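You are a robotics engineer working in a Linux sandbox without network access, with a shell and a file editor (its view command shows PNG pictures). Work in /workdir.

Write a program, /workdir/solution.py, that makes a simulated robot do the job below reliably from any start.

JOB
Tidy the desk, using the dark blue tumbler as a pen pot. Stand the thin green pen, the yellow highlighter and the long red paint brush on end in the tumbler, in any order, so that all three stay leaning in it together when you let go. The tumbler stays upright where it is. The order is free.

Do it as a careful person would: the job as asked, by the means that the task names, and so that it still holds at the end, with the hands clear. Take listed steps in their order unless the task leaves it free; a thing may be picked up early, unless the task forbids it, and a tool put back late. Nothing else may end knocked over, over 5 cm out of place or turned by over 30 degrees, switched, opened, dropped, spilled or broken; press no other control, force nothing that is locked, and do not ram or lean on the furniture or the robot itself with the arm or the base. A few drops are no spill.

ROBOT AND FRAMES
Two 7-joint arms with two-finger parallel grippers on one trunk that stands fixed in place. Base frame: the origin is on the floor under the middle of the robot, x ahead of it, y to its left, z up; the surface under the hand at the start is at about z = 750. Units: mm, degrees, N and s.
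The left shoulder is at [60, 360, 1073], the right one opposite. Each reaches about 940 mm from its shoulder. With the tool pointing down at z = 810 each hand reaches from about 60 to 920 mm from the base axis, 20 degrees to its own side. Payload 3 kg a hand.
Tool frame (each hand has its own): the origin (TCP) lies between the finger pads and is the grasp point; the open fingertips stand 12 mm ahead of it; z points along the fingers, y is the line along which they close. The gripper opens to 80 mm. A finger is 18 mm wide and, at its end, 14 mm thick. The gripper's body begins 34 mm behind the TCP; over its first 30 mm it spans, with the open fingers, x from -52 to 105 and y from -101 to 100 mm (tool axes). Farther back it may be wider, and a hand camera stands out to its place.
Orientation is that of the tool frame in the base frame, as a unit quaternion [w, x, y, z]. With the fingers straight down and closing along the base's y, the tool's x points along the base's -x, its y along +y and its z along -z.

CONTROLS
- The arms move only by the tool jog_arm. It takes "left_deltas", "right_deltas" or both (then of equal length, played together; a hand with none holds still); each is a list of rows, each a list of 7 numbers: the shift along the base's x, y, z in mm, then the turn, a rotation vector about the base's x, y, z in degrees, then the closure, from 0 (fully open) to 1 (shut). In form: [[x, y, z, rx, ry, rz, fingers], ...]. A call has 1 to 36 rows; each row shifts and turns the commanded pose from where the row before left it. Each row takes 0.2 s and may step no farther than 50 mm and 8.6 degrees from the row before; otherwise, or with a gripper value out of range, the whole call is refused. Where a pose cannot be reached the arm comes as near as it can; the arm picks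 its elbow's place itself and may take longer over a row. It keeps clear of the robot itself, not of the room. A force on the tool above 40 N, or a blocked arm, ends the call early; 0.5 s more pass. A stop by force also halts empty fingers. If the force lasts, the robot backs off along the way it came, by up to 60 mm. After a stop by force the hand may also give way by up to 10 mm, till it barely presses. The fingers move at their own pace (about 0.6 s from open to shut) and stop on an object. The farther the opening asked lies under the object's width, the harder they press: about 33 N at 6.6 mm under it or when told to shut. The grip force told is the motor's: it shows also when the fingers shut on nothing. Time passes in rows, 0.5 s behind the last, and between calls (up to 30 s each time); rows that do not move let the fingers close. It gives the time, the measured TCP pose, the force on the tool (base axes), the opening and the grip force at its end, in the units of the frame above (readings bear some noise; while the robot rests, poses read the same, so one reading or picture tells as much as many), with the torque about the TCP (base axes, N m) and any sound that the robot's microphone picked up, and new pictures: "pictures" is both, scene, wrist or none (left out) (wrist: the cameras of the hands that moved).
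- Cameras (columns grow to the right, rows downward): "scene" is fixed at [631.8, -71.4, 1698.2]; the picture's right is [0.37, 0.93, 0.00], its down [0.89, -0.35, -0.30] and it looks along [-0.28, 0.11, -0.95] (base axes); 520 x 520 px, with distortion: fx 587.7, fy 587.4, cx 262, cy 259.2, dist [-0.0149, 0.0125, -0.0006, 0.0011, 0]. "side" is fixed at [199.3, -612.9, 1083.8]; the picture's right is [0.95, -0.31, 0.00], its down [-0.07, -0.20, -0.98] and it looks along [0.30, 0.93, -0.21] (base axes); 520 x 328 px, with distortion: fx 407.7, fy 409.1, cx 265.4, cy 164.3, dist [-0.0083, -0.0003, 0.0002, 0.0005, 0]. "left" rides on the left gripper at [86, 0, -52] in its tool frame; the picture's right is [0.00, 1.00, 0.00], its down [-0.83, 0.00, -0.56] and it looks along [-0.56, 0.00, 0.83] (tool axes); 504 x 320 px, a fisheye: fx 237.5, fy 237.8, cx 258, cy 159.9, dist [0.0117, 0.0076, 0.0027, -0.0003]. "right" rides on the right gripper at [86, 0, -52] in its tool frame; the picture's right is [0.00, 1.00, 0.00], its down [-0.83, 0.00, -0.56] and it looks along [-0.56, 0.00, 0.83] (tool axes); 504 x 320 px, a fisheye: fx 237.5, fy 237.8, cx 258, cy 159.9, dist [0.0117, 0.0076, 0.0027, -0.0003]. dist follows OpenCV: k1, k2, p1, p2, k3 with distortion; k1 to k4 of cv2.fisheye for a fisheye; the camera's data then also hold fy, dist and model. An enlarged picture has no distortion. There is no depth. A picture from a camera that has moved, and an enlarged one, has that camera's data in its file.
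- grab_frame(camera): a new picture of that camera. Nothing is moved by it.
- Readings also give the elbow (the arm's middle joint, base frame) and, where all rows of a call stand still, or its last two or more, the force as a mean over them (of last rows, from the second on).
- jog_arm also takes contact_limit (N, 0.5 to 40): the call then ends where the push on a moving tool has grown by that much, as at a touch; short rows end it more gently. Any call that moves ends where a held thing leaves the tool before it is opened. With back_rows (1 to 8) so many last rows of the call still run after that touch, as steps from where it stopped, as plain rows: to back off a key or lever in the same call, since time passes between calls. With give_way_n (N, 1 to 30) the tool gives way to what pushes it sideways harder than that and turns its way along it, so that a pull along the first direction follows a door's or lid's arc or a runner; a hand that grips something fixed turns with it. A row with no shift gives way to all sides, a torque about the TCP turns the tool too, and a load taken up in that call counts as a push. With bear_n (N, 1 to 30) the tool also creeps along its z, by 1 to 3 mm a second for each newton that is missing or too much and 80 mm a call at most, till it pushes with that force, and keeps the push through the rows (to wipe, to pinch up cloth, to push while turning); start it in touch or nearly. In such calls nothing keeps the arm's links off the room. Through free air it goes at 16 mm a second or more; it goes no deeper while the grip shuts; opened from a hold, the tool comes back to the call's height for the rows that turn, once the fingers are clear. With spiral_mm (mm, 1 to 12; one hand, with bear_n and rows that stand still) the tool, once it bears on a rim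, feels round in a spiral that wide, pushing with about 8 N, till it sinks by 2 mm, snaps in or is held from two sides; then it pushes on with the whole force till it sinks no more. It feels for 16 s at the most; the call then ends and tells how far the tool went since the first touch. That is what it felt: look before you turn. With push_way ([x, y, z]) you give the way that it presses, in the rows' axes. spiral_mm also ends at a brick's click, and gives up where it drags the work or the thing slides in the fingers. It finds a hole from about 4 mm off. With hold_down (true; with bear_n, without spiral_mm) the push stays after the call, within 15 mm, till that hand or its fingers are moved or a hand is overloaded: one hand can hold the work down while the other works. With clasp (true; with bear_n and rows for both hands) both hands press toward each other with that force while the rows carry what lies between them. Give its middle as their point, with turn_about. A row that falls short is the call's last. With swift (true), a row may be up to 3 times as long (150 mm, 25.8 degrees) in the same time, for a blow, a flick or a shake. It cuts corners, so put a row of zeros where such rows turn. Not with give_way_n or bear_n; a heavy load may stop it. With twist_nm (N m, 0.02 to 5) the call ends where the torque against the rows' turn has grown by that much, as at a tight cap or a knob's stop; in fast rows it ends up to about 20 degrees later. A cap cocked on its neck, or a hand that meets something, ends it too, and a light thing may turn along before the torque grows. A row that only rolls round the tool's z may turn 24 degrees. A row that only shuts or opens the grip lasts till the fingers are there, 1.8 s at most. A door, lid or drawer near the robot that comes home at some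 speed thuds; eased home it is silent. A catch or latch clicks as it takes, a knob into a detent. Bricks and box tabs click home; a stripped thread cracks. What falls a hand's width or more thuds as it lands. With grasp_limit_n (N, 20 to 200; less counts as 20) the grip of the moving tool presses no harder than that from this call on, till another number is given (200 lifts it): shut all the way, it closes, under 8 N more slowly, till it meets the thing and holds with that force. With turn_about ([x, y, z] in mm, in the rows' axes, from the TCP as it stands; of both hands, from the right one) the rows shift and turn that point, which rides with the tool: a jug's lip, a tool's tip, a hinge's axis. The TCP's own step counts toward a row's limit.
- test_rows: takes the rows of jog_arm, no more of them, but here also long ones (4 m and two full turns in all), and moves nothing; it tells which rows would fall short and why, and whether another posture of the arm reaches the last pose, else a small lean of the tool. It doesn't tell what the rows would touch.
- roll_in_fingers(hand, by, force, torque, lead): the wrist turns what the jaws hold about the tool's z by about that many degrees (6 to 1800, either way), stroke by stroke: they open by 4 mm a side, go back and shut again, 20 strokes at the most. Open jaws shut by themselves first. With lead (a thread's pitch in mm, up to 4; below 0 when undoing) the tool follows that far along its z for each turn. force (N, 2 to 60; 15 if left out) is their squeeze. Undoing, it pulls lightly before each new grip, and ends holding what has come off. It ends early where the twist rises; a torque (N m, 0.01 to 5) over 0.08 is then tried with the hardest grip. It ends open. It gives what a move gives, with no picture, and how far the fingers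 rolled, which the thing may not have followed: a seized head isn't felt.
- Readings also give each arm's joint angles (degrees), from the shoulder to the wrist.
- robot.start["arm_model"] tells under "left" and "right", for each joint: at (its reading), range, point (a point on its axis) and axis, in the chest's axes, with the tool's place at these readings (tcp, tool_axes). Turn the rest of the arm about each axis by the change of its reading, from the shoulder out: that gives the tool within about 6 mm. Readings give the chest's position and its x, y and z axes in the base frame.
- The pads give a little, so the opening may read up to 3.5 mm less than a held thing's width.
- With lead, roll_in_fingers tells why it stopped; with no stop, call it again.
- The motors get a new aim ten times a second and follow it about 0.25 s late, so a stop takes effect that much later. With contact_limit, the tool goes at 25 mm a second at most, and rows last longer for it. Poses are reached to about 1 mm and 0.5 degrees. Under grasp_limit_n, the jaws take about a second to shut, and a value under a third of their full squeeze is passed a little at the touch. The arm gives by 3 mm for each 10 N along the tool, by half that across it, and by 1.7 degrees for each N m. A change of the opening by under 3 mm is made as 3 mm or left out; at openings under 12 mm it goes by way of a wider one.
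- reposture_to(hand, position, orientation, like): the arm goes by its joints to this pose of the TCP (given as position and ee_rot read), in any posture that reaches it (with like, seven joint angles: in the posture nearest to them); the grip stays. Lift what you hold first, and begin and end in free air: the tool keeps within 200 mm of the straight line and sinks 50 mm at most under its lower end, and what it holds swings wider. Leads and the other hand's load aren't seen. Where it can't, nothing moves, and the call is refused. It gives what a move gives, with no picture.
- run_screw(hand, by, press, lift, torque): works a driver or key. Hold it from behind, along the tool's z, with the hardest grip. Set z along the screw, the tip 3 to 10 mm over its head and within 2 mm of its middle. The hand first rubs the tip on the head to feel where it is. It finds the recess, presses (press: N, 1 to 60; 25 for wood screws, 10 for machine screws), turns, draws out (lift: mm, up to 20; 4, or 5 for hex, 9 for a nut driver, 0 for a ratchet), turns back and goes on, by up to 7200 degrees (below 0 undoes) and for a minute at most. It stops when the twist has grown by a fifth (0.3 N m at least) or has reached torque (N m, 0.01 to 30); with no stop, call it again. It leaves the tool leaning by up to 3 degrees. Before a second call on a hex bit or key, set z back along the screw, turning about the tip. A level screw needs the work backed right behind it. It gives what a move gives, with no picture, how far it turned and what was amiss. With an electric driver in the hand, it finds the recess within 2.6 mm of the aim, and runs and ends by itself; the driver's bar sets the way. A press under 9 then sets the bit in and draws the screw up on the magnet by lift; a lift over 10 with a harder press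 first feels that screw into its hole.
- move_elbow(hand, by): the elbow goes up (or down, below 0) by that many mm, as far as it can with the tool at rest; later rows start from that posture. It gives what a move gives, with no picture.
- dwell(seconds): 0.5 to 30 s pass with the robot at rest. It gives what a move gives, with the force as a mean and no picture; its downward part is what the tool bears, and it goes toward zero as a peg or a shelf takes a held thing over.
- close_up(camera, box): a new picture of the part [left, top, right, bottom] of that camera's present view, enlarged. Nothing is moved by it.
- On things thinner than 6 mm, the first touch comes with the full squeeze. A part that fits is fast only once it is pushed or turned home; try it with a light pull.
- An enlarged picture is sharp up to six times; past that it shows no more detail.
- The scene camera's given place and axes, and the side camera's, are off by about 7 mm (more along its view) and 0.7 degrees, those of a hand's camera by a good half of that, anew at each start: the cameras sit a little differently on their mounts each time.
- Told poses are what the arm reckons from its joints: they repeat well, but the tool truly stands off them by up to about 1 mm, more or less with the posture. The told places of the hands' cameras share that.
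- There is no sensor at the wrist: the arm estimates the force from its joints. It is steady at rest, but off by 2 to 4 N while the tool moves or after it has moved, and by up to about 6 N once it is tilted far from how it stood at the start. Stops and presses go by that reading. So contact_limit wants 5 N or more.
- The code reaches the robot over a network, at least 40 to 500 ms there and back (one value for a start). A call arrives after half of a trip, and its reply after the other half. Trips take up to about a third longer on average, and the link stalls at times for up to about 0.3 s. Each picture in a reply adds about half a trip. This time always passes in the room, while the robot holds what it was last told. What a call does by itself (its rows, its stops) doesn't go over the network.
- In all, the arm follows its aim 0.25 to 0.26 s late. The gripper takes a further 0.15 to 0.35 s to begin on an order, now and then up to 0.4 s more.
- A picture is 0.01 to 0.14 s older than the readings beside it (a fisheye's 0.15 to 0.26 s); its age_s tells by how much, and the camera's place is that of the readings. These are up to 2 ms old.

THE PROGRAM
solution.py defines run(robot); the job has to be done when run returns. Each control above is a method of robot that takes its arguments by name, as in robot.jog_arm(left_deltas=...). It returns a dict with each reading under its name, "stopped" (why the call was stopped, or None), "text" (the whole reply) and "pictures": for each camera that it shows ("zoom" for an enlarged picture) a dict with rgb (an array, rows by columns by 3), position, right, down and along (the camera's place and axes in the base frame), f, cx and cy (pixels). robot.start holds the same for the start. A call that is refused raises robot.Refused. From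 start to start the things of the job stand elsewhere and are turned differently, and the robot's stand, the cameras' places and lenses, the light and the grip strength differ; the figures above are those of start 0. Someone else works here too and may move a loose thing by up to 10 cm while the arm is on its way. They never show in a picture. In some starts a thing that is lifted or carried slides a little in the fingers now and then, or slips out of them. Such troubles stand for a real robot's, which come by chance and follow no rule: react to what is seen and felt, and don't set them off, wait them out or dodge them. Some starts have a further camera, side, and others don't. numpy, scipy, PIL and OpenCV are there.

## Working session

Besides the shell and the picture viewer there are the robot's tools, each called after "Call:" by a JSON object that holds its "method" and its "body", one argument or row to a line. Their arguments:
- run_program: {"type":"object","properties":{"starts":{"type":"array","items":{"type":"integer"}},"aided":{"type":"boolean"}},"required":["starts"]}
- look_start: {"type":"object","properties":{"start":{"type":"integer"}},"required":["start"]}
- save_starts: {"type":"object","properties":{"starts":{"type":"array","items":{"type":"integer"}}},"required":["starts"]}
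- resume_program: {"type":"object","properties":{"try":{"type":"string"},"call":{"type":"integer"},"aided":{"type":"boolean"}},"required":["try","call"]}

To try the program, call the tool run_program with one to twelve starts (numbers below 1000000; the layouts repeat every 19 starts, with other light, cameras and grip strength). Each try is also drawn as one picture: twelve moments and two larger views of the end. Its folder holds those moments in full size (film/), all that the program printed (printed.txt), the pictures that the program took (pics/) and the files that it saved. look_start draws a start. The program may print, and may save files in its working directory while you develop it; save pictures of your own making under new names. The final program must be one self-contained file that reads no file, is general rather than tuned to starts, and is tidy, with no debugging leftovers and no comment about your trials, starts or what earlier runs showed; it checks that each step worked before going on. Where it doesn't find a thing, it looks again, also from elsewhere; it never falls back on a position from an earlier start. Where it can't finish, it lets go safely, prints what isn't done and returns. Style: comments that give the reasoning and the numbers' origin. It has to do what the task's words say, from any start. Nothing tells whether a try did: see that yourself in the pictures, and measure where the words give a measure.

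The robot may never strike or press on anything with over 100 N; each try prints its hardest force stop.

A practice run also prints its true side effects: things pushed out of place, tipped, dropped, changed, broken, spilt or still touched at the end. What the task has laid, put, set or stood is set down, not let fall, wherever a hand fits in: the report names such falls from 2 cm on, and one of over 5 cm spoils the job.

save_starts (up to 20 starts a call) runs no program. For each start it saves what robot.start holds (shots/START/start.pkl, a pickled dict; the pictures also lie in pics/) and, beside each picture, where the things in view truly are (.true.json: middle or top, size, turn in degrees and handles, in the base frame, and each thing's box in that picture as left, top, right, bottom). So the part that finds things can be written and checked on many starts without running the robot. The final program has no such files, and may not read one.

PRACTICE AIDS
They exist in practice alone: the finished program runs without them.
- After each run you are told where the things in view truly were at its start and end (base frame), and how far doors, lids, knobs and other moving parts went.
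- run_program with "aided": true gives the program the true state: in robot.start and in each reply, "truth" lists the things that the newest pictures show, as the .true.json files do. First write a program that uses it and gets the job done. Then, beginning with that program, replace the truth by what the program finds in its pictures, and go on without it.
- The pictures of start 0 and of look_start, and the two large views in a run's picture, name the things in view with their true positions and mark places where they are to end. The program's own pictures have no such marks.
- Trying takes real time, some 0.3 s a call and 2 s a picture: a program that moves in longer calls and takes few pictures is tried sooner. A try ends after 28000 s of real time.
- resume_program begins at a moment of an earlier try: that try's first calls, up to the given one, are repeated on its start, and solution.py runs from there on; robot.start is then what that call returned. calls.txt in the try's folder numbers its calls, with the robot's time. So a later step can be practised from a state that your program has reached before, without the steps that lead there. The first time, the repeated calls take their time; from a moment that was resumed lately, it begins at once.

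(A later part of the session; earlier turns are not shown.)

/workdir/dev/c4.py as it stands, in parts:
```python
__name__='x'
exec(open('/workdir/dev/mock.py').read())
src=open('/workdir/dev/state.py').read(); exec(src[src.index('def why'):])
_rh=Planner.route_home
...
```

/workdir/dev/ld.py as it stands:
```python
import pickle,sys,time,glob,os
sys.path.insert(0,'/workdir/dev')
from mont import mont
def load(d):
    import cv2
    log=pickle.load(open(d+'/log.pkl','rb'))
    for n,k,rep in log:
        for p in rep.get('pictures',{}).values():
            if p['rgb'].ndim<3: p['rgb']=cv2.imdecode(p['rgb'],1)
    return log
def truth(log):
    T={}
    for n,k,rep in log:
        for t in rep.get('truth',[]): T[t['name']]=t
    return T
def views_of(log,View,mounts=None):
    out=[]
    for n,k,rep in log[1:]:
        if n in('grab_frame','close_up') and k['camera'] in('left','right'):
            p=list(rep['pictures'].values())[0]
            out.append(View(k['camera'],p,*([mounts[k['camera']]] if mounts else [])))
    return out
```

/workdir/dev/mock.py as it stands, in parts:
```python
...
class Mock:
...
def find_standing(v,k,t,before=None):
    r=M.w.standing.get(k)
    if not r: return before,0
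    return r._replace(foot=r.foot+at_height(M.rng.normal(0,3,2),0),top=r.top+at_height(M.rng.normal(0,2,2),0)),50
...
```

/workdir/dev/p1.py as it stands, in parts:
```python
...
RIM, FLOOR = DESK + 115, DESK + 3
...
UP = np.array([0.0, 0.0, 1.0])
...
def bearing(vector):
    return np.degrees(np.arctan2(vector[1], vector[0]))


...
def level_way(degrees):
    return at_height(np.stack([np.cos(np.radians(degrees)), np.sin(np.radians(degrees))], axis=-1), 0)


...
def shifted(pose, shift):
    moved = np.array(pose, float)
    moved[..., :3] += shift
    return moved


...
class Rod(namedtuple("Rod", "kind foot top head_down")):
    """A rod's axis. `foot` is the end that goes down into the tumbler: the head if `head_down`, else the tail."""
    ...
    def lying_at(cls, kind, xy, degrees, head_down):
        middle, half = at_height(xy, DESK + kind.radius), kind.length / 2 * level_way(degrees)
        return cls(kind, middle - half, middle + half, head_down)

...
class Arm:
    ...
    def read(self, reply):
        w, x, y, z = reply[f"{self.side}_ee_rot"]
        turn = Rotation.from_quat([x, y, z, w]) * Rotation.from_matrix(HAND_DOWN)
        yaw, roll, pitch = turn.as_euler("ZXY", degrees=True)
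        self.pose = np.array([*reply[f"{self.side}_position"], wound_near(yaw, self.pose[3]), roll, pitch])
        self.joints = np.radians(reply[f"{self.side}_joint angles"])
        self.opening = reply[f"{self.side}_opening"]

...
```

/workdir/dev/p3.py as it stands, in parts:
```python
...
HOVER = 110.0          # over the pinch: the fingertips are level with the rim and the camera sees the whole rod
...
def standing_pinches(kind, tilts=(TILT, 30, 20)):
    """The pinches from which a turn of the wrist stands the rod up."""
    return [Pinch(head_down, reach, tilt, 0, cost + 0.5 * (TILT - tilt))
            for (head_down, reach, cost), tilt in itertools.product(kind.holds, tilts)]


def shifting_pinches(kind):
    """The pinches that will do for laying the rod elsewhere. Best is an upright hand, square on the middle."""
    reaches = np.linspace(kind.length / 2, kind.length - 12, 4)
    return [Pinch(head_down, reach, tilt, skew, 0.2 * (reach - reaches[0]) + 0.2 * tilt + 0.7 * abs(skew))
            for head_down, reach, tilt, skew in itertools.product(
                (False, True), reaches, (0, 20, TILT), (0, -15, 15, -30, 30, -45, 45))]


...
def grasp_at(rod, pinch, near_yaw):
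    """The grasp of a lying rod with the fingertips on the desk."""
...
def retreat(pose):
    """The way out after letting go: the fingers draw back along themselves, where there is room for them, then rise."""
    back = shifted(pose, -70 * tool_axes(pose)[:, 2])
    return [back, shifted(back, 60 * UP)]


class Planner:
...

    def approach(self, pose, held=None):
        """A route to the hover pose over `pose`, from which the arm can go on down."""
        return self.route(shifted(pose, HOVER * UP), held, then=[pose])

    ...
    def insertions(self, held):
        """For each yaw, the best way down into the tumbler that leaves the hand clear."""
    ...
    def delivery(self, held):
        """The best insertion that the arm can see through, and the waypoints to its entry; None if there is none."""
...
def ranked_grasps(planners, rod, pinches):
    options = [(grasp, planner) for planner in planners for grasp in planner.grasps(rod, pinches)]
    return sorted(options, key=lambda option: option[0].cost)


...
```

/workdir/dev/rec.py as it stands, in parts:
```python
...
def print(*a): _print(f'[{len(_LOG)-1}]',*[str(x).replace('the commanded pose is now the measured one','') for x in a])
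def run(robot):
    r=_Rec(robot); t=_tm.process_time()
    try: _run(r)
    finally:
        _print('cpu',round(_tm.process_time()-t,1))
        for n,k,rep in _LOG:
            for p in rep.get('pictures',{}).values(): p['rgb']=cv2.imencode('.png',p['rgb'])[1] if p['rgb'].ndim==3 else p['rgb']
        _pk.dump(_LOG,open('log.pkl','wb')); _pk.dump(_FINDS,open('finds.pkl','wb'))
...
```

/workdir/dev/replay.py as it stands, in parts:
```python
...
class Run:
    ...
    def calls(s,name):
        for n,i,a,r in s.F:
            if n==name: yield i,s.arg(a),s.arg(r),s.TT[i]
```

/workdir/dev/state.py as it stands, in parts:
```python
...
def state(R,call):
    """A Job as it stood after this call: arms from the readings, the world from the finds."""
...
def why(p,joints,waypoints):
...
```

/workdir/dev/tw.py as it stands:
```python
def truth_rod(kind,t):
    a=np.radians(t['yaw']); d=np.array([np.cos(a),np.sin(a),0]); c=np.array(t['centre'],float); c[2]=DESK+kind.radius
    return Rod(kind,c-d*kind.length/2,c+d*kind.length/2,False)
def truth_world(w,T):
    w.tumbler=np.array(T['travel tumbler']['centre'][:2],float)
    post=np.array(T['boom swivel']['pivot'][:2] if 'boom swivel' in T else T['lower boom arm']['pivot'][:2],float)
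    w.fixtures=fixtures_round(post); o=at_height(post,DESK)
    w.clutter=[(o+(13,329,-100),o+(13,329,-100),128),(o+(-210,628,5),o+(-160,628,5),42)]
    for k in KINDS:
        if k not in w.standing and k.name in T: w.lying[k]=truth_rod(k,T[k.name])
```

```bash
cd /workdir; python3 dev/b1.py runs/010_start16 38:280 | grep -v "tumbler\|clutter"; echo; python3 dev/b1.py runs/010_start17 100:160 | grep -v "tumbler\|clutter"
```

```text
38 lying highlighter 1.09 2 [ 515.1 -128.2  758.5] yaw 169 | err [ 1.1 -1.2  0.5] 170.0
38 lying pen 1.28 2 [343.5  20.1 755. ] yaw -153 | err [ 1.5 -2.9  0. ] -153.0
38 lying paint brush 1.39 2 [353.  164.1 756. ] yaw 22 | err [ 1.  -0.9  0. ] 22.0
42 lying highlighter 0.84 1 [ 513.8 -128.5  758.5] yaw 170 | err [-0.2 -1.5  0.5] 170.0
46 lying highlighter 0.85 1 [ 513.8 -128.7  758.5] yaw 170 | err [-0.2 -1.7  0.5] 170.0
52 lying highlighter 0.64 1 [ 511.2 -128.3  758.5] yaw 170 | err [-2.8 -1.3  0.5] 170.0
71 lying highlighter 1.33 2 [447.4 -91.1 758.5] yaw 150 | err [ 0.4 -1.1 -0.5] 151.0
71 lying pen 1.26 2 [344.2  19.4 755. ] yaw -154 | err [ 2.2 -3.6  0. ] -153.0
71 lying paint brush 1.37 2 [353.9 164.1 756. ] yaw 22 | err [ 1.9 -0.9  0. ] 22.0
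75 lying highlighter 0.83 1 [447.3 -90.8 758.5] yaw 150 | err [ 0.3 -0.8 -0.5] 151.0
79 lying highlighter 0.41 1 [396.2 -29.2 758.5] yaw 151 | err [-0.8 -2.2 -0.5] 149.0
92 lying highlighter 1.13 2 [397.5 -27.4 758.5] yaw 148 | err [ 0.5 -0.4 -0.5] 149.0
92 lying pen 1.21 2 [343.9  20.  755. ] yaw -154 | err [ 1.9 -3.   0. ] -153.0
92 lying paint brush 1.33 2 [353.1 163.9 756. ] yaw 23 | err [ 1.1 -1.1  0. ] 22.0
96 lying highlighter 0.67 1 [398.2 -26.5 758.5] yaw 149 | err [ 1.2  0.5 -0.5] 149.0
100 lying highlighter 0.73 1 [399.4 -26.6 758.5] yaw 148 | err [ 2.4  0.4 -0.5] 149.0
106 lying highlighter 0.66 1 [401.5 -29.4 758.5] yaw 150 | err [ 4.5 -2.4 -0.5] 149.0
125 lying highlighter 1.02 2 [474.2  72.8 758.5] yaw 150 | err [ 1.2 -1.2 -0.5] 150.0
125 lying pen 1.32 2 [343.7  20.3 755. ] yaw -155 | err [ 1.7 -2.7  0. ] -153.0
125 lying paint brush 1.30 2 [353.9 164.1 756. ] yaw 23 | err [ 1.9 -0.9  0. ] 22.0
129 lying highlighter 0.81 1 [473.5  74.  758.5] yaw 151 | err [ 0.5  0.  -0.5] 150.0
133 lying highlighter 0.84 1 [475.1  74.8 758.5] yaw 149 | err [ 2.1  0.8 -0.5] 150.0
139 lying highlighter 0.77 1 [475.   73.8 758.5] yaw 150 | err [ 2.  -0.2 -0.5] 150.0
158 lying highlighter 0.94 2 [510.2 112.8 758.5] yaw 152 | err [ 0.2 -0.2 -0.5] 151.0
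158 lying pen 1.31 2 [344.7  20.7 755. ] yaw -153 | err [ 2.7 -2.3  0. ] -153.0
158 lying paint brush 1.40 2 [353.9 164.1 756. ] yaw 22 | err [ 1.9 -0.9  0. ] 22.0
162 lying highlighter 0.84 1 [510.  112.3 758.5] yaw 151 | err [-0.  -0.7 -0.5] 151.0
166 lying highlighter 0.89 1 [509.8 112.7 758.5] yaw 151 | err [-0.2 -0.3 -0.5] 151.0
172 lying highlighter 0.87 1 [509.6 112.2 758.5] yaw 151 | err [-0.4 -0.8 -0.5] 151.0
183 held highlighter 1.32 foot [79.2  0.1 77.9] was [79.4  0.1 77. ] | err [ 0.5  1.6 -0.1] prior err [-0.1  0.6  0.5]
188 held highlighter 1.34 foot [79.5  0.1 77.6] was [79.4  0.1 77. ] | err [ 0.7  1.1 -0.1] prior err [0.5 0.8 0.3]
206 lying highlighter 0.05 2 [ 634.  -311.5  758.5] yaw -90 | err [ 113.  -287.5  -55.5] 65.0
206 stand highlighter 44.7 [523.3 -16.6 813.1] False | err [ 2.3  7.4 -0.9]
206 lying pen 1.26 2 [343.6  19.9 755. ] yaw -154 | err [ 1.6 -3.1  0. ] -153.0
206 lying paint brush 1.35 2 [353. 164. 756.] yaw 23 | err [ 1. -1.  0.] 22.0
210 lying pen 0.80 1 [345.8  21.6 755. ] yaw -153 | err [ 3.8 -1.4  0. ] -153.0
214 lying pen 0.76 1 [346.   21.3 755. ] yaw -154 | err [ 4.  -1.7  0. ] -153.0
220 lying pen 0.75 1 [345.6  22.1 755. ] yaw -155 | err [ 3.6 -0.9  0. ] -153.0
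231 held pen 1.51 foot [79.7  0.  79.6] was [79.7  0.  81.8] | err [-1.4 -0.5 -0.4] prior err [-1.4 -0.4 -1.9]
236 held pen 1.57 foot [80.7  0.  78.8] was [79.7  0.  81.8] | err [-0.6 -1.6 -0.4] prior err [-0.5 -0.7 -1.8]
254 lying highlighter 0.07 2 [ 633.8 -310.5  758.5] yaw -90 | err [ 108.8 -287.5  -55.5] 66.0
254 stand highlighter 47.9 [528.8 -13.6 813.5] False | err [ 3.8  9.4 -0.5]
254 lying pen 0.46 2 [298. 360. 755.] yaw 88 | err [-216.  382.  -63.] 74.0
254 stand pen 1.8 [494.9 -36.9 822. ] False | err [-19.1 -14.9   4. ]
254 lying paint brush 1.36 2 [352.9 164.2 756. ] yaw 23 | err [ 0.9 -0.8  0. ] 22.0
258 lying pen 0.36 1 [300.2 316.1 755. ] yaw -82 | err [-213.8  338.1  -63. ] 74.0
271 lying highlighter 0.08 2 [ 633.5 -312.5  758.5] yaw -90 | err [ 108.5 -289.5  -55.5] 66.0
271 stand highlighter 48.1 [529.9 -11.2 813.7] False | err [ 4.9 11.8 -0.3]
271 lying pen 0.36 2 [298.8 311.  755. ] yaw 86 | err [-215.2  333.   -63. ] 74.0
271 lying paint brush 1.39 2 [352.9 164.2 756. ] yaw 23 | err [ 0.9 -0.8  0. ] 22.0
275 lying pen 0.29 1 [297.  354.3 755. ] yaw -83 | err [-217.   376.3  -63. ] 74.0

104 lying pen 0.70 1 [447.5  -1.4 755. ] yaw 139 | err [-0.5 -0.4  0. ] 142.0
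115 held pen 1.45 foot [82.3 -0.  81.4] was [79.9 -0.  82. ] | err [-1.3  1.1 -0.5] prior err [-0.4  1.7  0.8]
120 held pen 1.52 foot [82.  -0.  81.8] was [79.9 -0.  82. ] | err [-1.3  0.2 -1.1] prior err [-0.4  0.9  0.2]
138 lying highlighter -0.13 2 [336.2 204.5 758.5] yaw 142 | err [-289.8  241.5  -55.5] 25.0
138 stand highlighter 29.5 [627.2 -33.4 812.8] False | err [ 1.2  3.6 -1.2]
138 lying pen 0.05 2 [299.2 370.1 755. ] yaw 87 | err [-315.8  403.1  -63. ] 48.0
138 stand pen 5.2 [621.3 -53.  820. ] False | err [  6.3 -20.    2. ]
138 lying paint brush 0.95 2 [438.3 155.9 756. ] yaw 162 | err [-0.7 -0.1  0. ] 162.0
149 lying pen 0.32 3 [295.9 415.1 755. ] yaw 85 | err [-319.1  448.1  -63. ] 48.0
149 stand pen -0.0 [588.9 -43.9 823. ] False | err [-26.1 -10.9   5. ]
153 lying pen 0.32 1 [295. 362. 755.] yaw -83 | err [-320.  395.  -63.] 48.0
```

View /workdir/runs/010_start16/film.png

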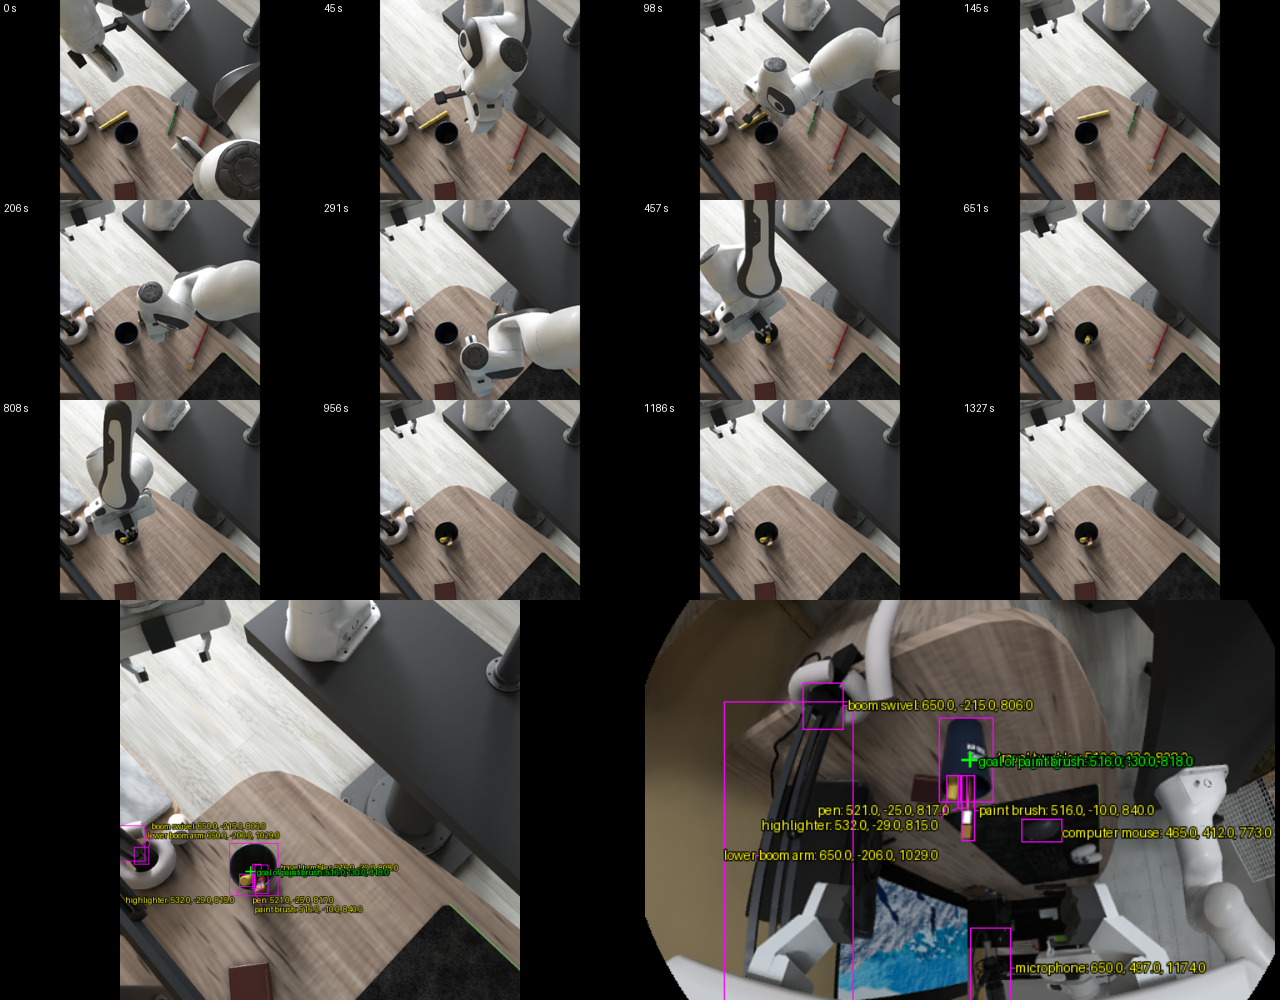

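```bash
cd /workdir; cat > dev/c5.py <<'E'
exec(open('/workdir/dev/replay.py').read())
def true_standing(kind,t):
    tilt=np.radians(t['tilt']); way=level_way(t['yaw'])*abs(np.cos(tilt))+UP*abs(np.sin(tilt))
    return way
seen=set()
for d in sys.argv[1:]:
    R=Run(d)
    for i,a,r,T in R.calls('find_standing'):
        k=a[1]; t=T.get(k.name)
        if not t or t['centre'][2]<790 or a[3] is None: continue
        key=(d,k.name,tuple(t['centre']))
        if key in seen: continue
        seen.add(key)
        c=np.array(t['centre']); tum=np.array(T['travel tumbler']['centre'][:2]); w=true_standing(k,t)
        if (w[:2]@(r[0].top-r[0].foot)[:2])<0: w=w*(-1,-1,1)
        f,tp=c-w*k.length/2,c+w*k.length/2; rim=f+w*(RIM-f[2])/w[2]
        rod,s=find_standing(*a)
        print(d[5:],i,k.name[:3],'true foot',f[:2]-tum,'r%.0f'%np.linalg.norm(f[:2]-tum),'rim',rim[:2]-tum,'r%.0f'%np.linalg.norm(rim[:2]-tum),'ang%4.0f'%((bearing(rim[:2]-tum)-bearing(tum-f[:2])+180)%360-180),'| before-foot err',(a[3].foot-f)[:2],'| est foot err',(rod.foot-f)[:2],'top err',(rod.top-tp)[:2],'%.0f'%s)
E
export OMP_NUM_THREADS=1; python3 dev/c5.py runs/010_start{0,4,12,13} runs/008_start{2,6,18}; grep -c RESULT /tmp/a.txt; grep "FAIL\|Stopped" /tmp/a.txt
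```

```text
010_start0 153 hig true foot [-4.8 -9.7] r11 rim [15.6 21.7] r27 ang  -9 | before-foot err [-1.7 -2.7] | est foot err [0.9 1.9] top err [-0.8 -1.5] 26
010_start0 200 hig true foot [-5.6 -9.4] r11 rim [12.5 23.4] r26 ang   3 | before-foot err [2.  2.1] | est foot err [6.8 0.1] top err [-0.4 -5.2] 25
010_start0 200 pen true foot [ -7.8 -21.8] r23 rim [24.4 10.4] r27 ang -47 | before-foot err [-1.8  2.3] | est foot err [ 2.4 -0.9] top err [5.9 0.5] 36
010_start0 247 hig true foot [-3.  -9.7] r10 rim [14.  23.6] r27 ang -13 | before-foot err [4.5 0.4] | est foot err [4.9 0.7] top err [-1.9 -4.9] 26
010_start0 247 pai true foot [-19.8   3.6] r20 rim [  9.7 -26.9] r29 ang -60 | before-foot err [ 3.3 -5. ] | est foot err [ 3.7 -9.6] top err [1.7 0.1] 68
010_start4 124 hig true foot [-3.1 -3.9] r5 rim [12.1 25.9] r29 ang  14 | before-foot err [-0.3  0.3] | est foot err [ 8.6 19.4] top err [ 0.4 -5.4] 41
010_start4 209 pen true foot [-3.1 -0.9] r3 rim [-6.3  9. ] r11 ang 109 | before-foot err [ 9.6 -7.6] | est foot err [ 8.1 -9.4] top err [-7.6 22.9] 44
010_start4 256 hig true foot [ 0.1 -1.2] r1 rim [12.9 25. ] r28 ang -31 | before-foot err [ 4.9 21.7] | est foot err [ 4.3 20.4] top err [ 1.9 -2.4] 41
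010_start4 256 pen true foot [-0.6 -1. ] r1 rim [-4.6 10.8] r12 ang  53 | before-foot err [ 6.1 -8. ] | est foot err [  8.  -11.3] top err [-7.6 23.3] 48
010_start4 256 pai true foot [-15.1 -10.9] r19 rim [ 16.6 -22.4] r28 ang -89 | before-foot err [1.  3.4] | est foot err [-1.5 -2.4] top err [ 5.3 -0.9] 76
010_start12 118 hig true foot [11.9 15.6] r20 rim [-1.  -4.3] r4 ang  24 | before-foot err [-17.6 -28.8] | est foot err [-0.  -3.4] top err [10.3 18. ] 41
010_start12 277 hig true foot [-5.6  1.2] r6 rim [10.4 15.6] r19 ang  69 | before-foot err [18.7 13.6] | est foot err [12.2 17.1] top err [-0.5 -2.2] 48
010_start12 322 hig true foot [-5.6  2.2] r6 rim [10.4 16.6] r20 ang  79 | before-foot err [12.3 16.7] | est foot err [10.5 16.5] top err [4.8 4. ] 53
010_start12 322 pen true foot [10.2 -4.5] r11 rim [ -1.5 -23.3] r23 ang 110 | before-foot err [7.4 3.9] | est foot err [ 6.7 -0.2] top err [-5.3 -8.8] 44
010_start12 360 hig true foot [-3.2  5.3] r6 rim [12.  17.7] r21 ang 115 | before-foot err [ 8.1 13.4] | est foot err [ 8.1 13.4] top err [ 1.2 -0.2] 56
010_start12 388 hig true foot [-2.4  6. ] r6 rim [11.3 17.1] r20 ang 125 | before-foot err [ 7.3 12.8] | est foot err [ 0.3 13.3] top err [4.8 5.1] 23
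010_start12 388 pen true foot [10.4 -4.6] r11 rim [ -1.7 -23.2] r23 ang 110 | before-foot err [ 5.  11.4] | est foot err [ 2.5 23.4] top err [ 2.3 -4.6] 27
010_start12 388 pai true foot [-21.1  -0.4] r21 rim [ -6.3 -15.8] r17 ang-113 | before-foot err [-1.9 -0.7] | est foot err [ 0.  -5.3] top err [-0.5  0.9] 82
010_start13 140 hig true foot [-5.8 10.3] r12 rim [  3.2 -26. ] r26 ang -22 | before-foot err [-0.4  3.1] | est foot err [ 3.7 -3.9] top err [-0.7 -1.4] 36
010_start13 188 hig true foot [-6.5  9.4] r11 rim [  2.  -27.1] r27 ang -31 | before-foot err [4.5 0.1] | est foot err [-2.4 -5.1] top err [ 0.4 -0.7] 35
010_start13 188 pen true foot [ 6.2 17.2] r18 rim [-19.5  -6.8] r21 ang -51 | before-foot err [5.2 3.3] | est foot err [1.5 0.6] top err [-10.1  -3.4] 47
010_start13 240 hig true foot [-7.1  9.6] r12 rim [ -1.3 -27.3] r27 ang -39 | before-foot err [-2.3 -4.9] | est foot err [-1.7 -2. ] top err [1.  3.5] 1
010_start13 240 pai true foot [10.5 -5.4] r12 rim [ 2.1 25.9] r26 ang -68 | before-foot err [ 5.  -1.8] | est foot err [ 7.2 -1. ] top err [-2.9  9.9] 60
008_start2 86 hig true foot [-12.5   5.6] r14 rim [ 22.9 -16.6] r28 ang -12 | before-foot err [ 0.3 -0. ] | est foot err [ 1.1 -6.6] top err [-3.  -1.7] 30
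008_start2 132 hig true foot [-12.2   3.1] r13 rim [ 22.6 -16.2] r28 ang -21 | before-foot err [ 0.7 -4.5] | est foot err [ 4.7 -2.8] top err [3.2 8.6] 17
008_start2 132 pen true foot [-3.8 24.8] r25 rim [10.6 -5.9] r12 ang  52 | before-foot err [ 3.9 -9.2] | est foot err [-1.7 -8. ] top err [-3. -5.] 67
008_start2 239 hig true foot [-11.9   3.7] r12 rim [ 21.9 -16.6] r27 ang -20 | before-foot err [7.6 2.4] | est foot err [ 4.1 -4.4] top err [-1.2  0.1] 29
008_start2 239 pen true foot [-4.5 18.1] r19 rim [ -2.  -10.2] r10 ang -25 | before-foot err [-1.8  0. ] | est foot err [-4.3 -3.7] top err [ -1.2 -12. ] 56
008_start2 282 pen true foot [-7.6 10.3] r13 rim [-11.6 -12. ] r17 ang -80 | before-foot err [-0.6  3.7] | est foot err [0.1 2.9] top err [ -4.6 -19.4] 35
008_start2 282 pai true foot [13.9  3.4] r14 rim [-15.   24.4] r29 ang -72 | before-foot err [2.3 4.2] | est foot err [4.1 6.4] top err [-1.8 -1.3] 87
008_start6 160 hig true foot [-4.4  9.3] r10 rim [ 17.1 -21.4] r27 ang  13 | before-foot err [0.1 1.1] | est foot err [  5.9 -14.8] top err [0.9 3.3] 40
008_start6 201 hig true foot [0.6 4.9] r5 rim [ 18.2 -21.1] r28 ang  48 | before-foot err [  1.2 -11.3] | est foot err [  2.2 -22.8] top err [-0.2  2.4] 40
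008_start6 201 pen true foot [-11.2  15.8] r19 rim [25.3 -4.5] r26 ang  45 | before-foot err [ 3.8 -1.9] | est foot err [-0.  -6.6] top err [ 6.4 -7.1] 38
008_start6 245 hig true foot [2.3 5.4] r6 rim [ 18.4 -21.3] r28 ang  64 | before-foot err [  0.4 -23.8] | est foot err [  1.7 -24.8] top err [0.1 3.8] 16
008_start6 245 pen true foot [-10.6  16.5] r20 rim [24.7 -1.5] r25 ang  54 | before-foot err [-0.7 -7.8] | est foot err [ 0.1 -9.8] top err [ 7.8 -7.2] 37
008_start6 245 pai true foot [-19.6  -7.7] r21 rim [13.7  4.4] r14 ang  -3 | before-foot err [ 5.3 -2.7] | est foot err [0.6 9.3] top err [-0.5 -0.9] 79
008_start18 138 hig true foot [ 2.6 -5.1] r6 rim [14.5 17.4] r23 ang -66 | before-foot err [-2.9 -8.2] | est foot err [10.6 15.9] top err [0.5 2.1] 43
008_start18 220 hig true foot [ 3.8 -5.2] r6 rim [15.3 17.5] r23 ang -77 | before-foot err [10.6 16.6] | est foot err [ 6.8 16.5] top err [1.8 0.8] 48
008_start18 220 pen true foot [  0.2 -10.7] r11 rim [13.2 -4.6] r14 ang-110 | before-foot err [-10.8   4.9] | est foot err [-11.2   4.4] top err [23.7  6.7] 24
008_start18 264 pen true foot [  3.4 -10.6] r11 rim [12.6 -6.3] r14 ang-134 | before-foot err [-14.3   5. ] | est foot err [-13.6   5.1] top err [25.4  6. ] 5
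008_start18 264 pai true foot [ -1.7 -13.2] r13 rim [  1.8 -20.6] r21 ang-168 | before-foot err [-6.1 29. ] | est foot err [-13.1  20.7] top err [ 12.9 -26.1] 65
43
Stopped: what is left on the desk is out of reach or hemmed in
RESULT 109 FAIL errands 7 shifts 5 bad 0 calls 292 cpu 107
Stopped: what is left on the desk is out of reach or hemmed in
RESULT 203 FAIL errands 7 shifts 2 bad 1 calls 298 cpu 120
Stopped: what is left on the desk is out of reach or hemmed in
RESULT 218 FAIL errands 7 shifts 2 bad 0 calls 302 cpu 37
```

```bash
cd /workdir; cat > dev/c5.py <<'E'
exec(open('/workdir/dev/replay.py').read())
def true_standing(k,t,tum):
    c=np.array(t['centre']); best=None
    for sg in(1,-1):
        h=sg*level_way(t['yaw'])
        for lean in np.arange(0,30,.25):
            w=h*np.sin(np.radians(lean))+UP*np.cos(np.radians(lean)); rim=c+w*(RIM-c[2])/w[2]; f=c-w*k.length/2
            if np.linalg.norm(rim[:2]-tum)>=37-k.radius*1.03 and (rim[:2]-tum)@h[:2]>0:
                e=np.linalg.norm(f[:2]-tum)
                if best is None or e<best[0]: best=(e,f,c+w*k.length/2,rim,lean)
                break
    return best[1:] if best else None
if __name__=='__main__':
  seen=set(); E=[]
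  for d in sys.argv[1:]:
    R=Run(d)
    for i,a,r,T in R.calls('find_standing'):
        k=a[1]; t=T.get(k.name)
        if not t or t['centre'][2]<790 or a[3] is None: continue
        key=(d,k.name)
        if key in seen: continue
        seen.add(key)
        tum=np.array(T['travel tumbler']['centre'][:2]); f,tp,rim,lean=true_standing(k,t,tum)
        rod,s=find_standing(*a); E.append([np.linalg.norm(x[:2]) for x in(a[3].foot-f,rod.foot-f,rod.top-tp,rod.middle-t['centre'])])
        print(d[5:],i,k.name[:3],'lean %2.0f'%lean,'foot',(f[:2]-tum).round(),'r%.0f'%np.linalg.norm(f[:2]-tum),'rim',(rim[:2]-tum).round(),'| release foot err',(a[3].foot-f)[:2].round(),'top',(a[3].top-tp)[:2].round(),'| est foot err',(rod.foot-f)[:2].round(),'top',(rod.top-tp)[:2].round(),'%.0f'%s)
  print('mean release-foot, est foot, est top, est middle',np.mean(E,0),np.max(E,0))
E
export OMP_NUM_THREADS=1; python3 dev/c5.py runs/010_start{0,4,12,13} runs/008_start{2,6,18}; for s in 109 203 218; do cat /tmp/a.txt | awk "/^===== $s /,/^RESULT $s /"; done
```

```text
010_start0 153 hig lean 21 foot [ -6. -11.] r13 rim [17. 23.] | release foot err [-1. -1.] top [-10. -13.] | est foot err [2. 3.] top [-2. -3.] 26
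010_start0 200 pen lean 28 foot [-12. -26.] r29 rim [28. 14.] | release foot err [3. 7.] top [-30. -17.] | est foot err [7. 4.] top [ 1. -4.] 36
010_start0 247 pai lean 26 foot [-25.   9.] r26 rim [ 11. -29.] | release foot err [  8. -10.] top [-36.  16.] | est foot err [  8. -15.] top [-3.  5.] 68
010_start4 124 hig lean 17 foot [-3. -4.] r5 rim [12. 26.] | release foot err [-0.  0.] top [ -5. -13.] | est foot err [ 8. 19.] top [ 1. -5.] 41
010_start4 209 pen lean 28 foot [  5. -27.] r27 rim [-13.  29.] | release foot err [ 1. 18.] top [ 10. -25.] | est foot err [-0. 16.] top [ 1. -3.] 44
010_start4 256 pai lean 24 foot [-26.  -7.] r27 rim [ 20. -24.] | release foot err [12. -0.] top [-35.  18.] | est foot err [ 9. -6.] top [-5.  3.] 76
010_start12 118 hig lean 22 foot [ -8. -15.] r16 rim [17. 23.] | release foot err [2. 1.] top [-10. -14.] | est foot err [20. 27.] top [ -9. -12.] 41
010_start12 322 pen lean 22 foot [17.  7.] r19 rim [ -7. -31.] | release foot err [ 0. -7.] top [20. 14.] | est foot err [ -0. -12.] top [2. 3.] 44
===== 109 layout 14
   highlighter now at [-163.   49.] -176
  > SHIFT highlighter right [ 486. -217.  762.    4.    0.    0.] [ 1. 61.  0.  0.] cost 0 1 5.8s
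Fetching the highlighter: the highlighter is not where it was seen
  > SHIFT highlighter right [ 429. -218.  762.  181.    0.    0.] [ 0. 61.  0.  0.] cost 0 1 6.9s
  > SHIFT highlighter left [ 477. -177.  762. -179.    0.    0.] [ 0. 61.  0.  0.] cost 0 1 17.9s
  > SHIFT highlighter left [ 441. -179.  762.  -27.    0.    0.] [ 1. 61.  0.  0.] cost 0 1 4.0s
  > SHIFT highlighter left [ 473. -176.  762. -178.    0.    0.] [ 0. 61.  0.  0.] cost 0 1 16.5s
  > stand pen left [ 402. -108.  765. -172.    0.   40.] [  1. 122.  40.   0.] cost 5 1 3.2s
    in [-84.   1. -34.] cost 1 [ -1.   8.  37. 125.  40.  31. -81.]
  > stand paint brush right [473. 163. 765.   9.   0.  40.] [  0. 130.  40.   0.] cost 0 1 6.5s
    in [ 72.  -4. -41.] cost 7 [-45.  27.  81. 134. -13.   8. -35.]
Stopped: what is left on the desk is out of reach or hemmed in
Not done; not seen standing in the tumbler: highlighter
RESULT 109 FAIL errands 7 shifts 5 bad 0 calls 292 cpu 107
===== 203 layout 13
   tumbler moved to [-254.  382.]
!! left hand hits by 7 at [ 117.  203. 1108.] from the tumbler
  > stand highlighter right [592. -50. 765. 117.   0.  40.] [  0. 110.  40.   0.] cost 0 1 1.1s
   highlighter now at [-74. 199.] 79
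Fetching the highlighter: the highlighter is not where it was seen
  > stand pen left [ 324. -129.  765. -137.    0.   40.] [  1. 122.  40.   0.] cost 0 1 11.9s
    in [-60.  -6. -36.] cost 2 [-95.  46. 114. 161. -46.  19.   1.]
  > stand paint brush left [458. 171. 765.  -1.   0.  40.] [  0. 150.  40.   0.] cost 21 1 13.5s
   paint brush now at [-209.  404.] -75
Fetching the paint brush: the held thing left the tool
  > SHIFT paint brush left [420. 215. 765. 105.   0.  40.] [  1. 171.  40.   0.] cost 24 1 14.2s
  > stand paint brush left [499. 111. 765. -60.   0.  40.] [  0. 130.  40.   0.] cost 0 1 14.3s
Fetching the paint brush: the held thing left the tool
  > SHIFT paint brush right [519. 141. 765. -54.   0.  40.] [ 0. 92. 40.  0.] cost 8 1 20.9s
  > stand paint brush right [511.  21. 765. -93.   0.  40.] [  0. 130.  40.   0.] cost 0 1 16.1s
    in [ 72.  -1. -73.] cost 8 [   3.   -7.   49.  143.  144.   38. -152.]
Stopped: what is left on the desk is out of reach or hemmed in
Not done; not seen standing in the tumbler: highlighter
RESULT 203 FAIL errands 7 shifts 2 bad 1 calls 298 cpu 120
===== 218 layout 9
   tumbler moved to [-187.  287.]
  > SHIFT highlighter left [ 531.  -63.  762. -209.    0.    0.] [ 1. 61.  0.  0.] cost 0 3 3.0s
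  > stand highlighter left [ 481.  -91.  765. -176.    0.   40.] [  1. 110.  40.   0.] cost 0 1 1.9s
   highlighter now at [-190.  153.] 153
Fetching the highlighter: the highlighter is not where it was seen
  > stand highlighter right [ 523. -151.  765.  202.    0.   40.] [  1. 110.  40.   0.] cost 0 3 1.8s
Fetching the highlighter: the held thing left the tool
  > stand pen left [ 384.   61.  765. -127.    0.   40.] [  0. 114.  40.   0.] cost 20 1 3.5s
    in [-120.    0.  -40.] cost 7 [  -3.    6.   26.  123.   42.   64. -120.]
    in [-60.   3. -40.] cost 1 [  3.  -4.  35. 140.  74.  14. -91.]
  > SHIFT paint brush left [461. 204. 762.  -5.   0.   0.] [ 0. 92.  0.  0.] cost 0 3 6.7s
  > stand paint brush left [ 479. -118.  765.  -62.    0.   30.] [  0. 130.  30.   0.] cost 5 1 5.3s
   paint brush now at [-216.  121.] -79
Fetching the paint brush: the held thing left the tool
  > stand paint brush right [ 492. -133.  765.  -79.    0.   40.] [  0. 130.  40.   0.] cost 0 1 2.2s
    in [ 72.   6. -39.] cost 9 [-97. -14. 137. 119.  65.  34. -77.]
Stopped: what is left on the desk is out of reach or hemmed in
Not done; not seen standing in the tumbler: highlighter
RESULT 218 FAIL errands 7 shifts 2 bad 0 calls 302 cpu 37Traceback (most recent call last):
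  File "/workdir/dev/c5.py", line 23, in <module>
    tum=np.array(T['travel tumbler']['centre'][:2]); f,tp,rim,lean=true_standing(k,t,tum)
                                                     ^^^^^^^^^^^^^
TypeError: cannot unpack non-iterable NoneType object
```

```bash
cd /workdir; cat > dev/c6.py <<'E'
__name__='x'
exec(open('/workdir/dev/mock.py').read())
src=open('/workdir/dev/state.py').read(); exec(src[src.index('def why'):])
_pfs=pick_for_shifting
def pick_for_shifting(planners,rod):
    r=_pfs(planners,rod)
    if r: return r
    w=planners[0].world; kind=rod.kind
    print('NO PICK',kind.name,rod.middle,bearing(rod.way),'post',w.post,'tumbler',w.tumbler,'standing',list(k.name for k in w.standing))
    for g,p in ranked_grasps(planners,rod,standing_pinches(kind,[40])):
        hover=shifted(g.pose,HOVER*UP); ap=p.approach(g.pose)
        print(' ',p.arm.side,g.pose,'%.0f'%g.cost,'approach',bool(ap),why(p,p.arm.joints,[p.arm.pose,hover,g.pose]))
        if ap:
            for i in p.insertions(g.held): print('      ',i.pose,'%.0f'%i.cost,why(p,ap.end.arm.joints,[hover,*i[:4],*retreat(i.pose)]))
    usual = grasp_at(Rod.lying_at(kind, (0, 0), 0, False), standing_pinches(kind)[0], 0).held
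    for p in planners:
        print(' ',p.arm.side,'delivery from home',bool(p.delivery(usual)))
        for i in p.insertions(usual): print('      ',i.pose,'%.0f'%i.cost,why(p,p.arm.joints,[p.arm.pose,*i[:4],*retreat(i.pose)]))
    print([(p.arm.side,bool(p.approach(g.pose))) for g,p in ranked_grasps(planners,rod,shifting_pinches(kind))[:20]])
    sys.exit()
seed=int(sys.argv[2]); M=Mock(seed%19,seed,int(sys.argv[1])); M.errands=M.shifts=0; run(M)
E
export OMP_NUM_THREADS=1 OPENBLAS_NUM_THREADS=1; (python3 dev/c6.py 2 203 > /tmp/c.txt &  python3 dev/c6.py 2 218 > /tmp/b.txt; wait); cat /tmp/c.txt /tmp/b.txt | cut -c1-170
```

```text
   tumbler moved to [-254.  382.]
!! left hand hits by 7 at [ 117.  203. 1108.] from the tumbler
  > stand highlighter right [592. -50. 765. 117.   0.  40.] [  0. 110.  40.   0.] cost 0 1 1.0s
   highlighter now at [-74. 199.] 79
Fetching the highlighter: the highlighter is not where it was seen
NO PICK highlighter [681. -89. 758.] 108.40239898174583 post [ 652. -267.] tumbler [397. 117.] standing []
  left delivery from home True
       [ 391.  114.  862. -144.    7.  -41.] 41 links-world -8@22/23
       [ 393.  112.  862. -120.   -6.  -40.] 27 links-world 6@23/24
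       [ 392.  112.  862. -108.   -4.  -39.] 27 ok
       [397. 111. 862. -96.  -5. -38.] 21 ok
       [396. 111. 862. -84.  -2. -38.] 18 ok
       [398. 117. 862. -72.  -2. -40.] 19 ok
       [397. 117. 862. -60.   0. -40.] 11 ok
       [395. 116. 862. -48.   2. -40.] 20 kin@17/24 q=[  -5.    0.   43.  150.  157.   11. -166.]
       [402. 115. 862. -36.  -1. -37.] 20 kin@12/24 q=[ 17. -17.  33. 158.  86.   1. -70.]
       [401. 113. 862. -24.   1. -37.] 24 kin@17/25 q=[ 24.   5.  26. 165.  39. -30. -16.]
       [397. 118. 862. -12.  -2. -40.] 29 kin@18/28 q=[ -5.  -3.  61. 163.  62. -26. -20.]
       [397. 117. 862.   0.  -0. -40.] 26 kin@25/29 q=[-45. -24. 115. 163.  72. -18.   2.]
  right delivery from home True
       [397. 117. 862.   0.  -0. -40.] 26 ok
       [397. 116. 862.  12.   2. -40.] 29 ok
       [401. 120. 862.  24.  -1. -37.] 24 ok
       [402. 119. 862.  36.   1. -37.] 20 kin@12/28 q=[ 17.  -8.  37. 148.  29.   2. -21.]
       [398. 123. 862.  48.   1. -37.] 23 kin@13/28 q=[ 27.  -3.  28. 144.  30.   1. -27.]
       [400. 122. 862.  60.  -0. -40.] 13 kin@20/28 q=[ 11.  34.  56. 132.  56. -27. -70.]
       [401. 121. 862.  72.   2. -40.] 21 ok
       [396. 123. 862.  84.   5. -40.] 20 ok
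       [397. 123. 862.  96.  -2. -38.] 19 ok
       [393. 121. 862. 108.  -3. -37.] 25 ok
       [394. 122. 862. 120.   0. -37.] 19 ok
       [395. 123. 862. 132.  -1. -37.] 32 ok
       [391. 119. 862. 144.  -1. -37.] 32 ok
[('left', False), ('left', False), ('right', False), ('left', False), ('left', False), ('right', False), ('left', False), ('left', False), ('right', False), ('left', Fals
   tumbler moved to [-187.  287.]
  > SHIFT highlighter left [ 531.  -63.  762. -209.    0.    0.] [ 1. 61.  0.  0.] cost 0 3 3.1s
  > stand highlighter left [ 481.  -91.  765. -176.    0.   40.] [  1. 110.  40.   0.] cost 0 1 1.9s
   highlighter now at [-190.  153.] 153
Fetching the highlighter: the highlighter is not where it was seen
  > stand highlighter right [ 523. -151.  765.  202.    0.   40.] [  1. 110.  40.   0.] cost 0 3 1.8s
Fetching the highlighter: the held thing left the tool
NO PICK highlighter [478. 108. 758.] -129.5612634267238 post [ 700. -216.] tumbler [512.  70.] standing []
  left delivery from home True
       [ 514.   70.  862. -132.   -2.  -40.] 29 links-world -4@25/26
       [ 512.   70.  862. -120.    0.  -40.] 18 ok
       [ 511.   71.  862. -108.    2.  -40.] 22 ok
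       [513.  65. 862. -96.   2. -38.] 19 ok
       [512.  65. 862. -84.  -2. -38.] 18 ok
       [514.  71. 862. -72.  -2. -40.] 19 ok
       [512.  70. 862. -60.  -0. -40.] 11 ok
       [511.  70. 862. -48.   2. -40.] 20 ok
       [518.  68. 862. -36.  -1. -37.] 20 kin@17/26 q=[-23.  29.  69. 136.  72. -27. -81.]
       [517.  67. 862. -24.   1. -37.] 24 kin@11/26 q=[ -1. -11.  37. 150.  42.   3. -35.]
       [513.  72. 862. -12.  -2. -40.] 29 kin@11/26 q=[ -8. -13.  45. 152.  44.  -1. -25.]
       [512.  70. 862.   0.  -0. -40.] 26 ok
  right delivery from home True
       [512.  70. 862.   0.  -0. -40.] 26 ok
       [513.  69. 862.  12.   2. -40.] 29 kin@10/27 q=[-19. -11.  62. 147.  34.   1. -17.]
       [517.  74. 862.  24.  -1. -37.] 24 kin@10/27 q=[-12.  -8.  54. 145.  31.   5. -24.]
       [518.  73. 862.  36.   1. -37.] 20 kin@11/27 q=[  0.  -2.  43. 141.  31.   5. -31.]
       [511.  71. 862.  48.  -2. -40.] 20 kin@12/27 q=[ 12.   3.  35. 138.  40.   1. -46.]
       [512.  70. 862.  60.   0. -40.] 11 ok
       [514.  70. 862.  72.   2. -40.] 19 ok
       [512.  76. 862.  84.   2. -38.] 18 ok
       [513.  76. 862.  96.  -2. -38.] 19 ok
       [511.  70. 862. 108.  -2. -40.] 22 ok
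       [512.  70. 862. 120.  -0. -40.] 18 ok
       [514.  71. 862. 132.   2. -40.] 29 links-world -0@13/27
       [507.  73. 862. 144.   2. -38.] 33 links-world -10@26/27
[]
```

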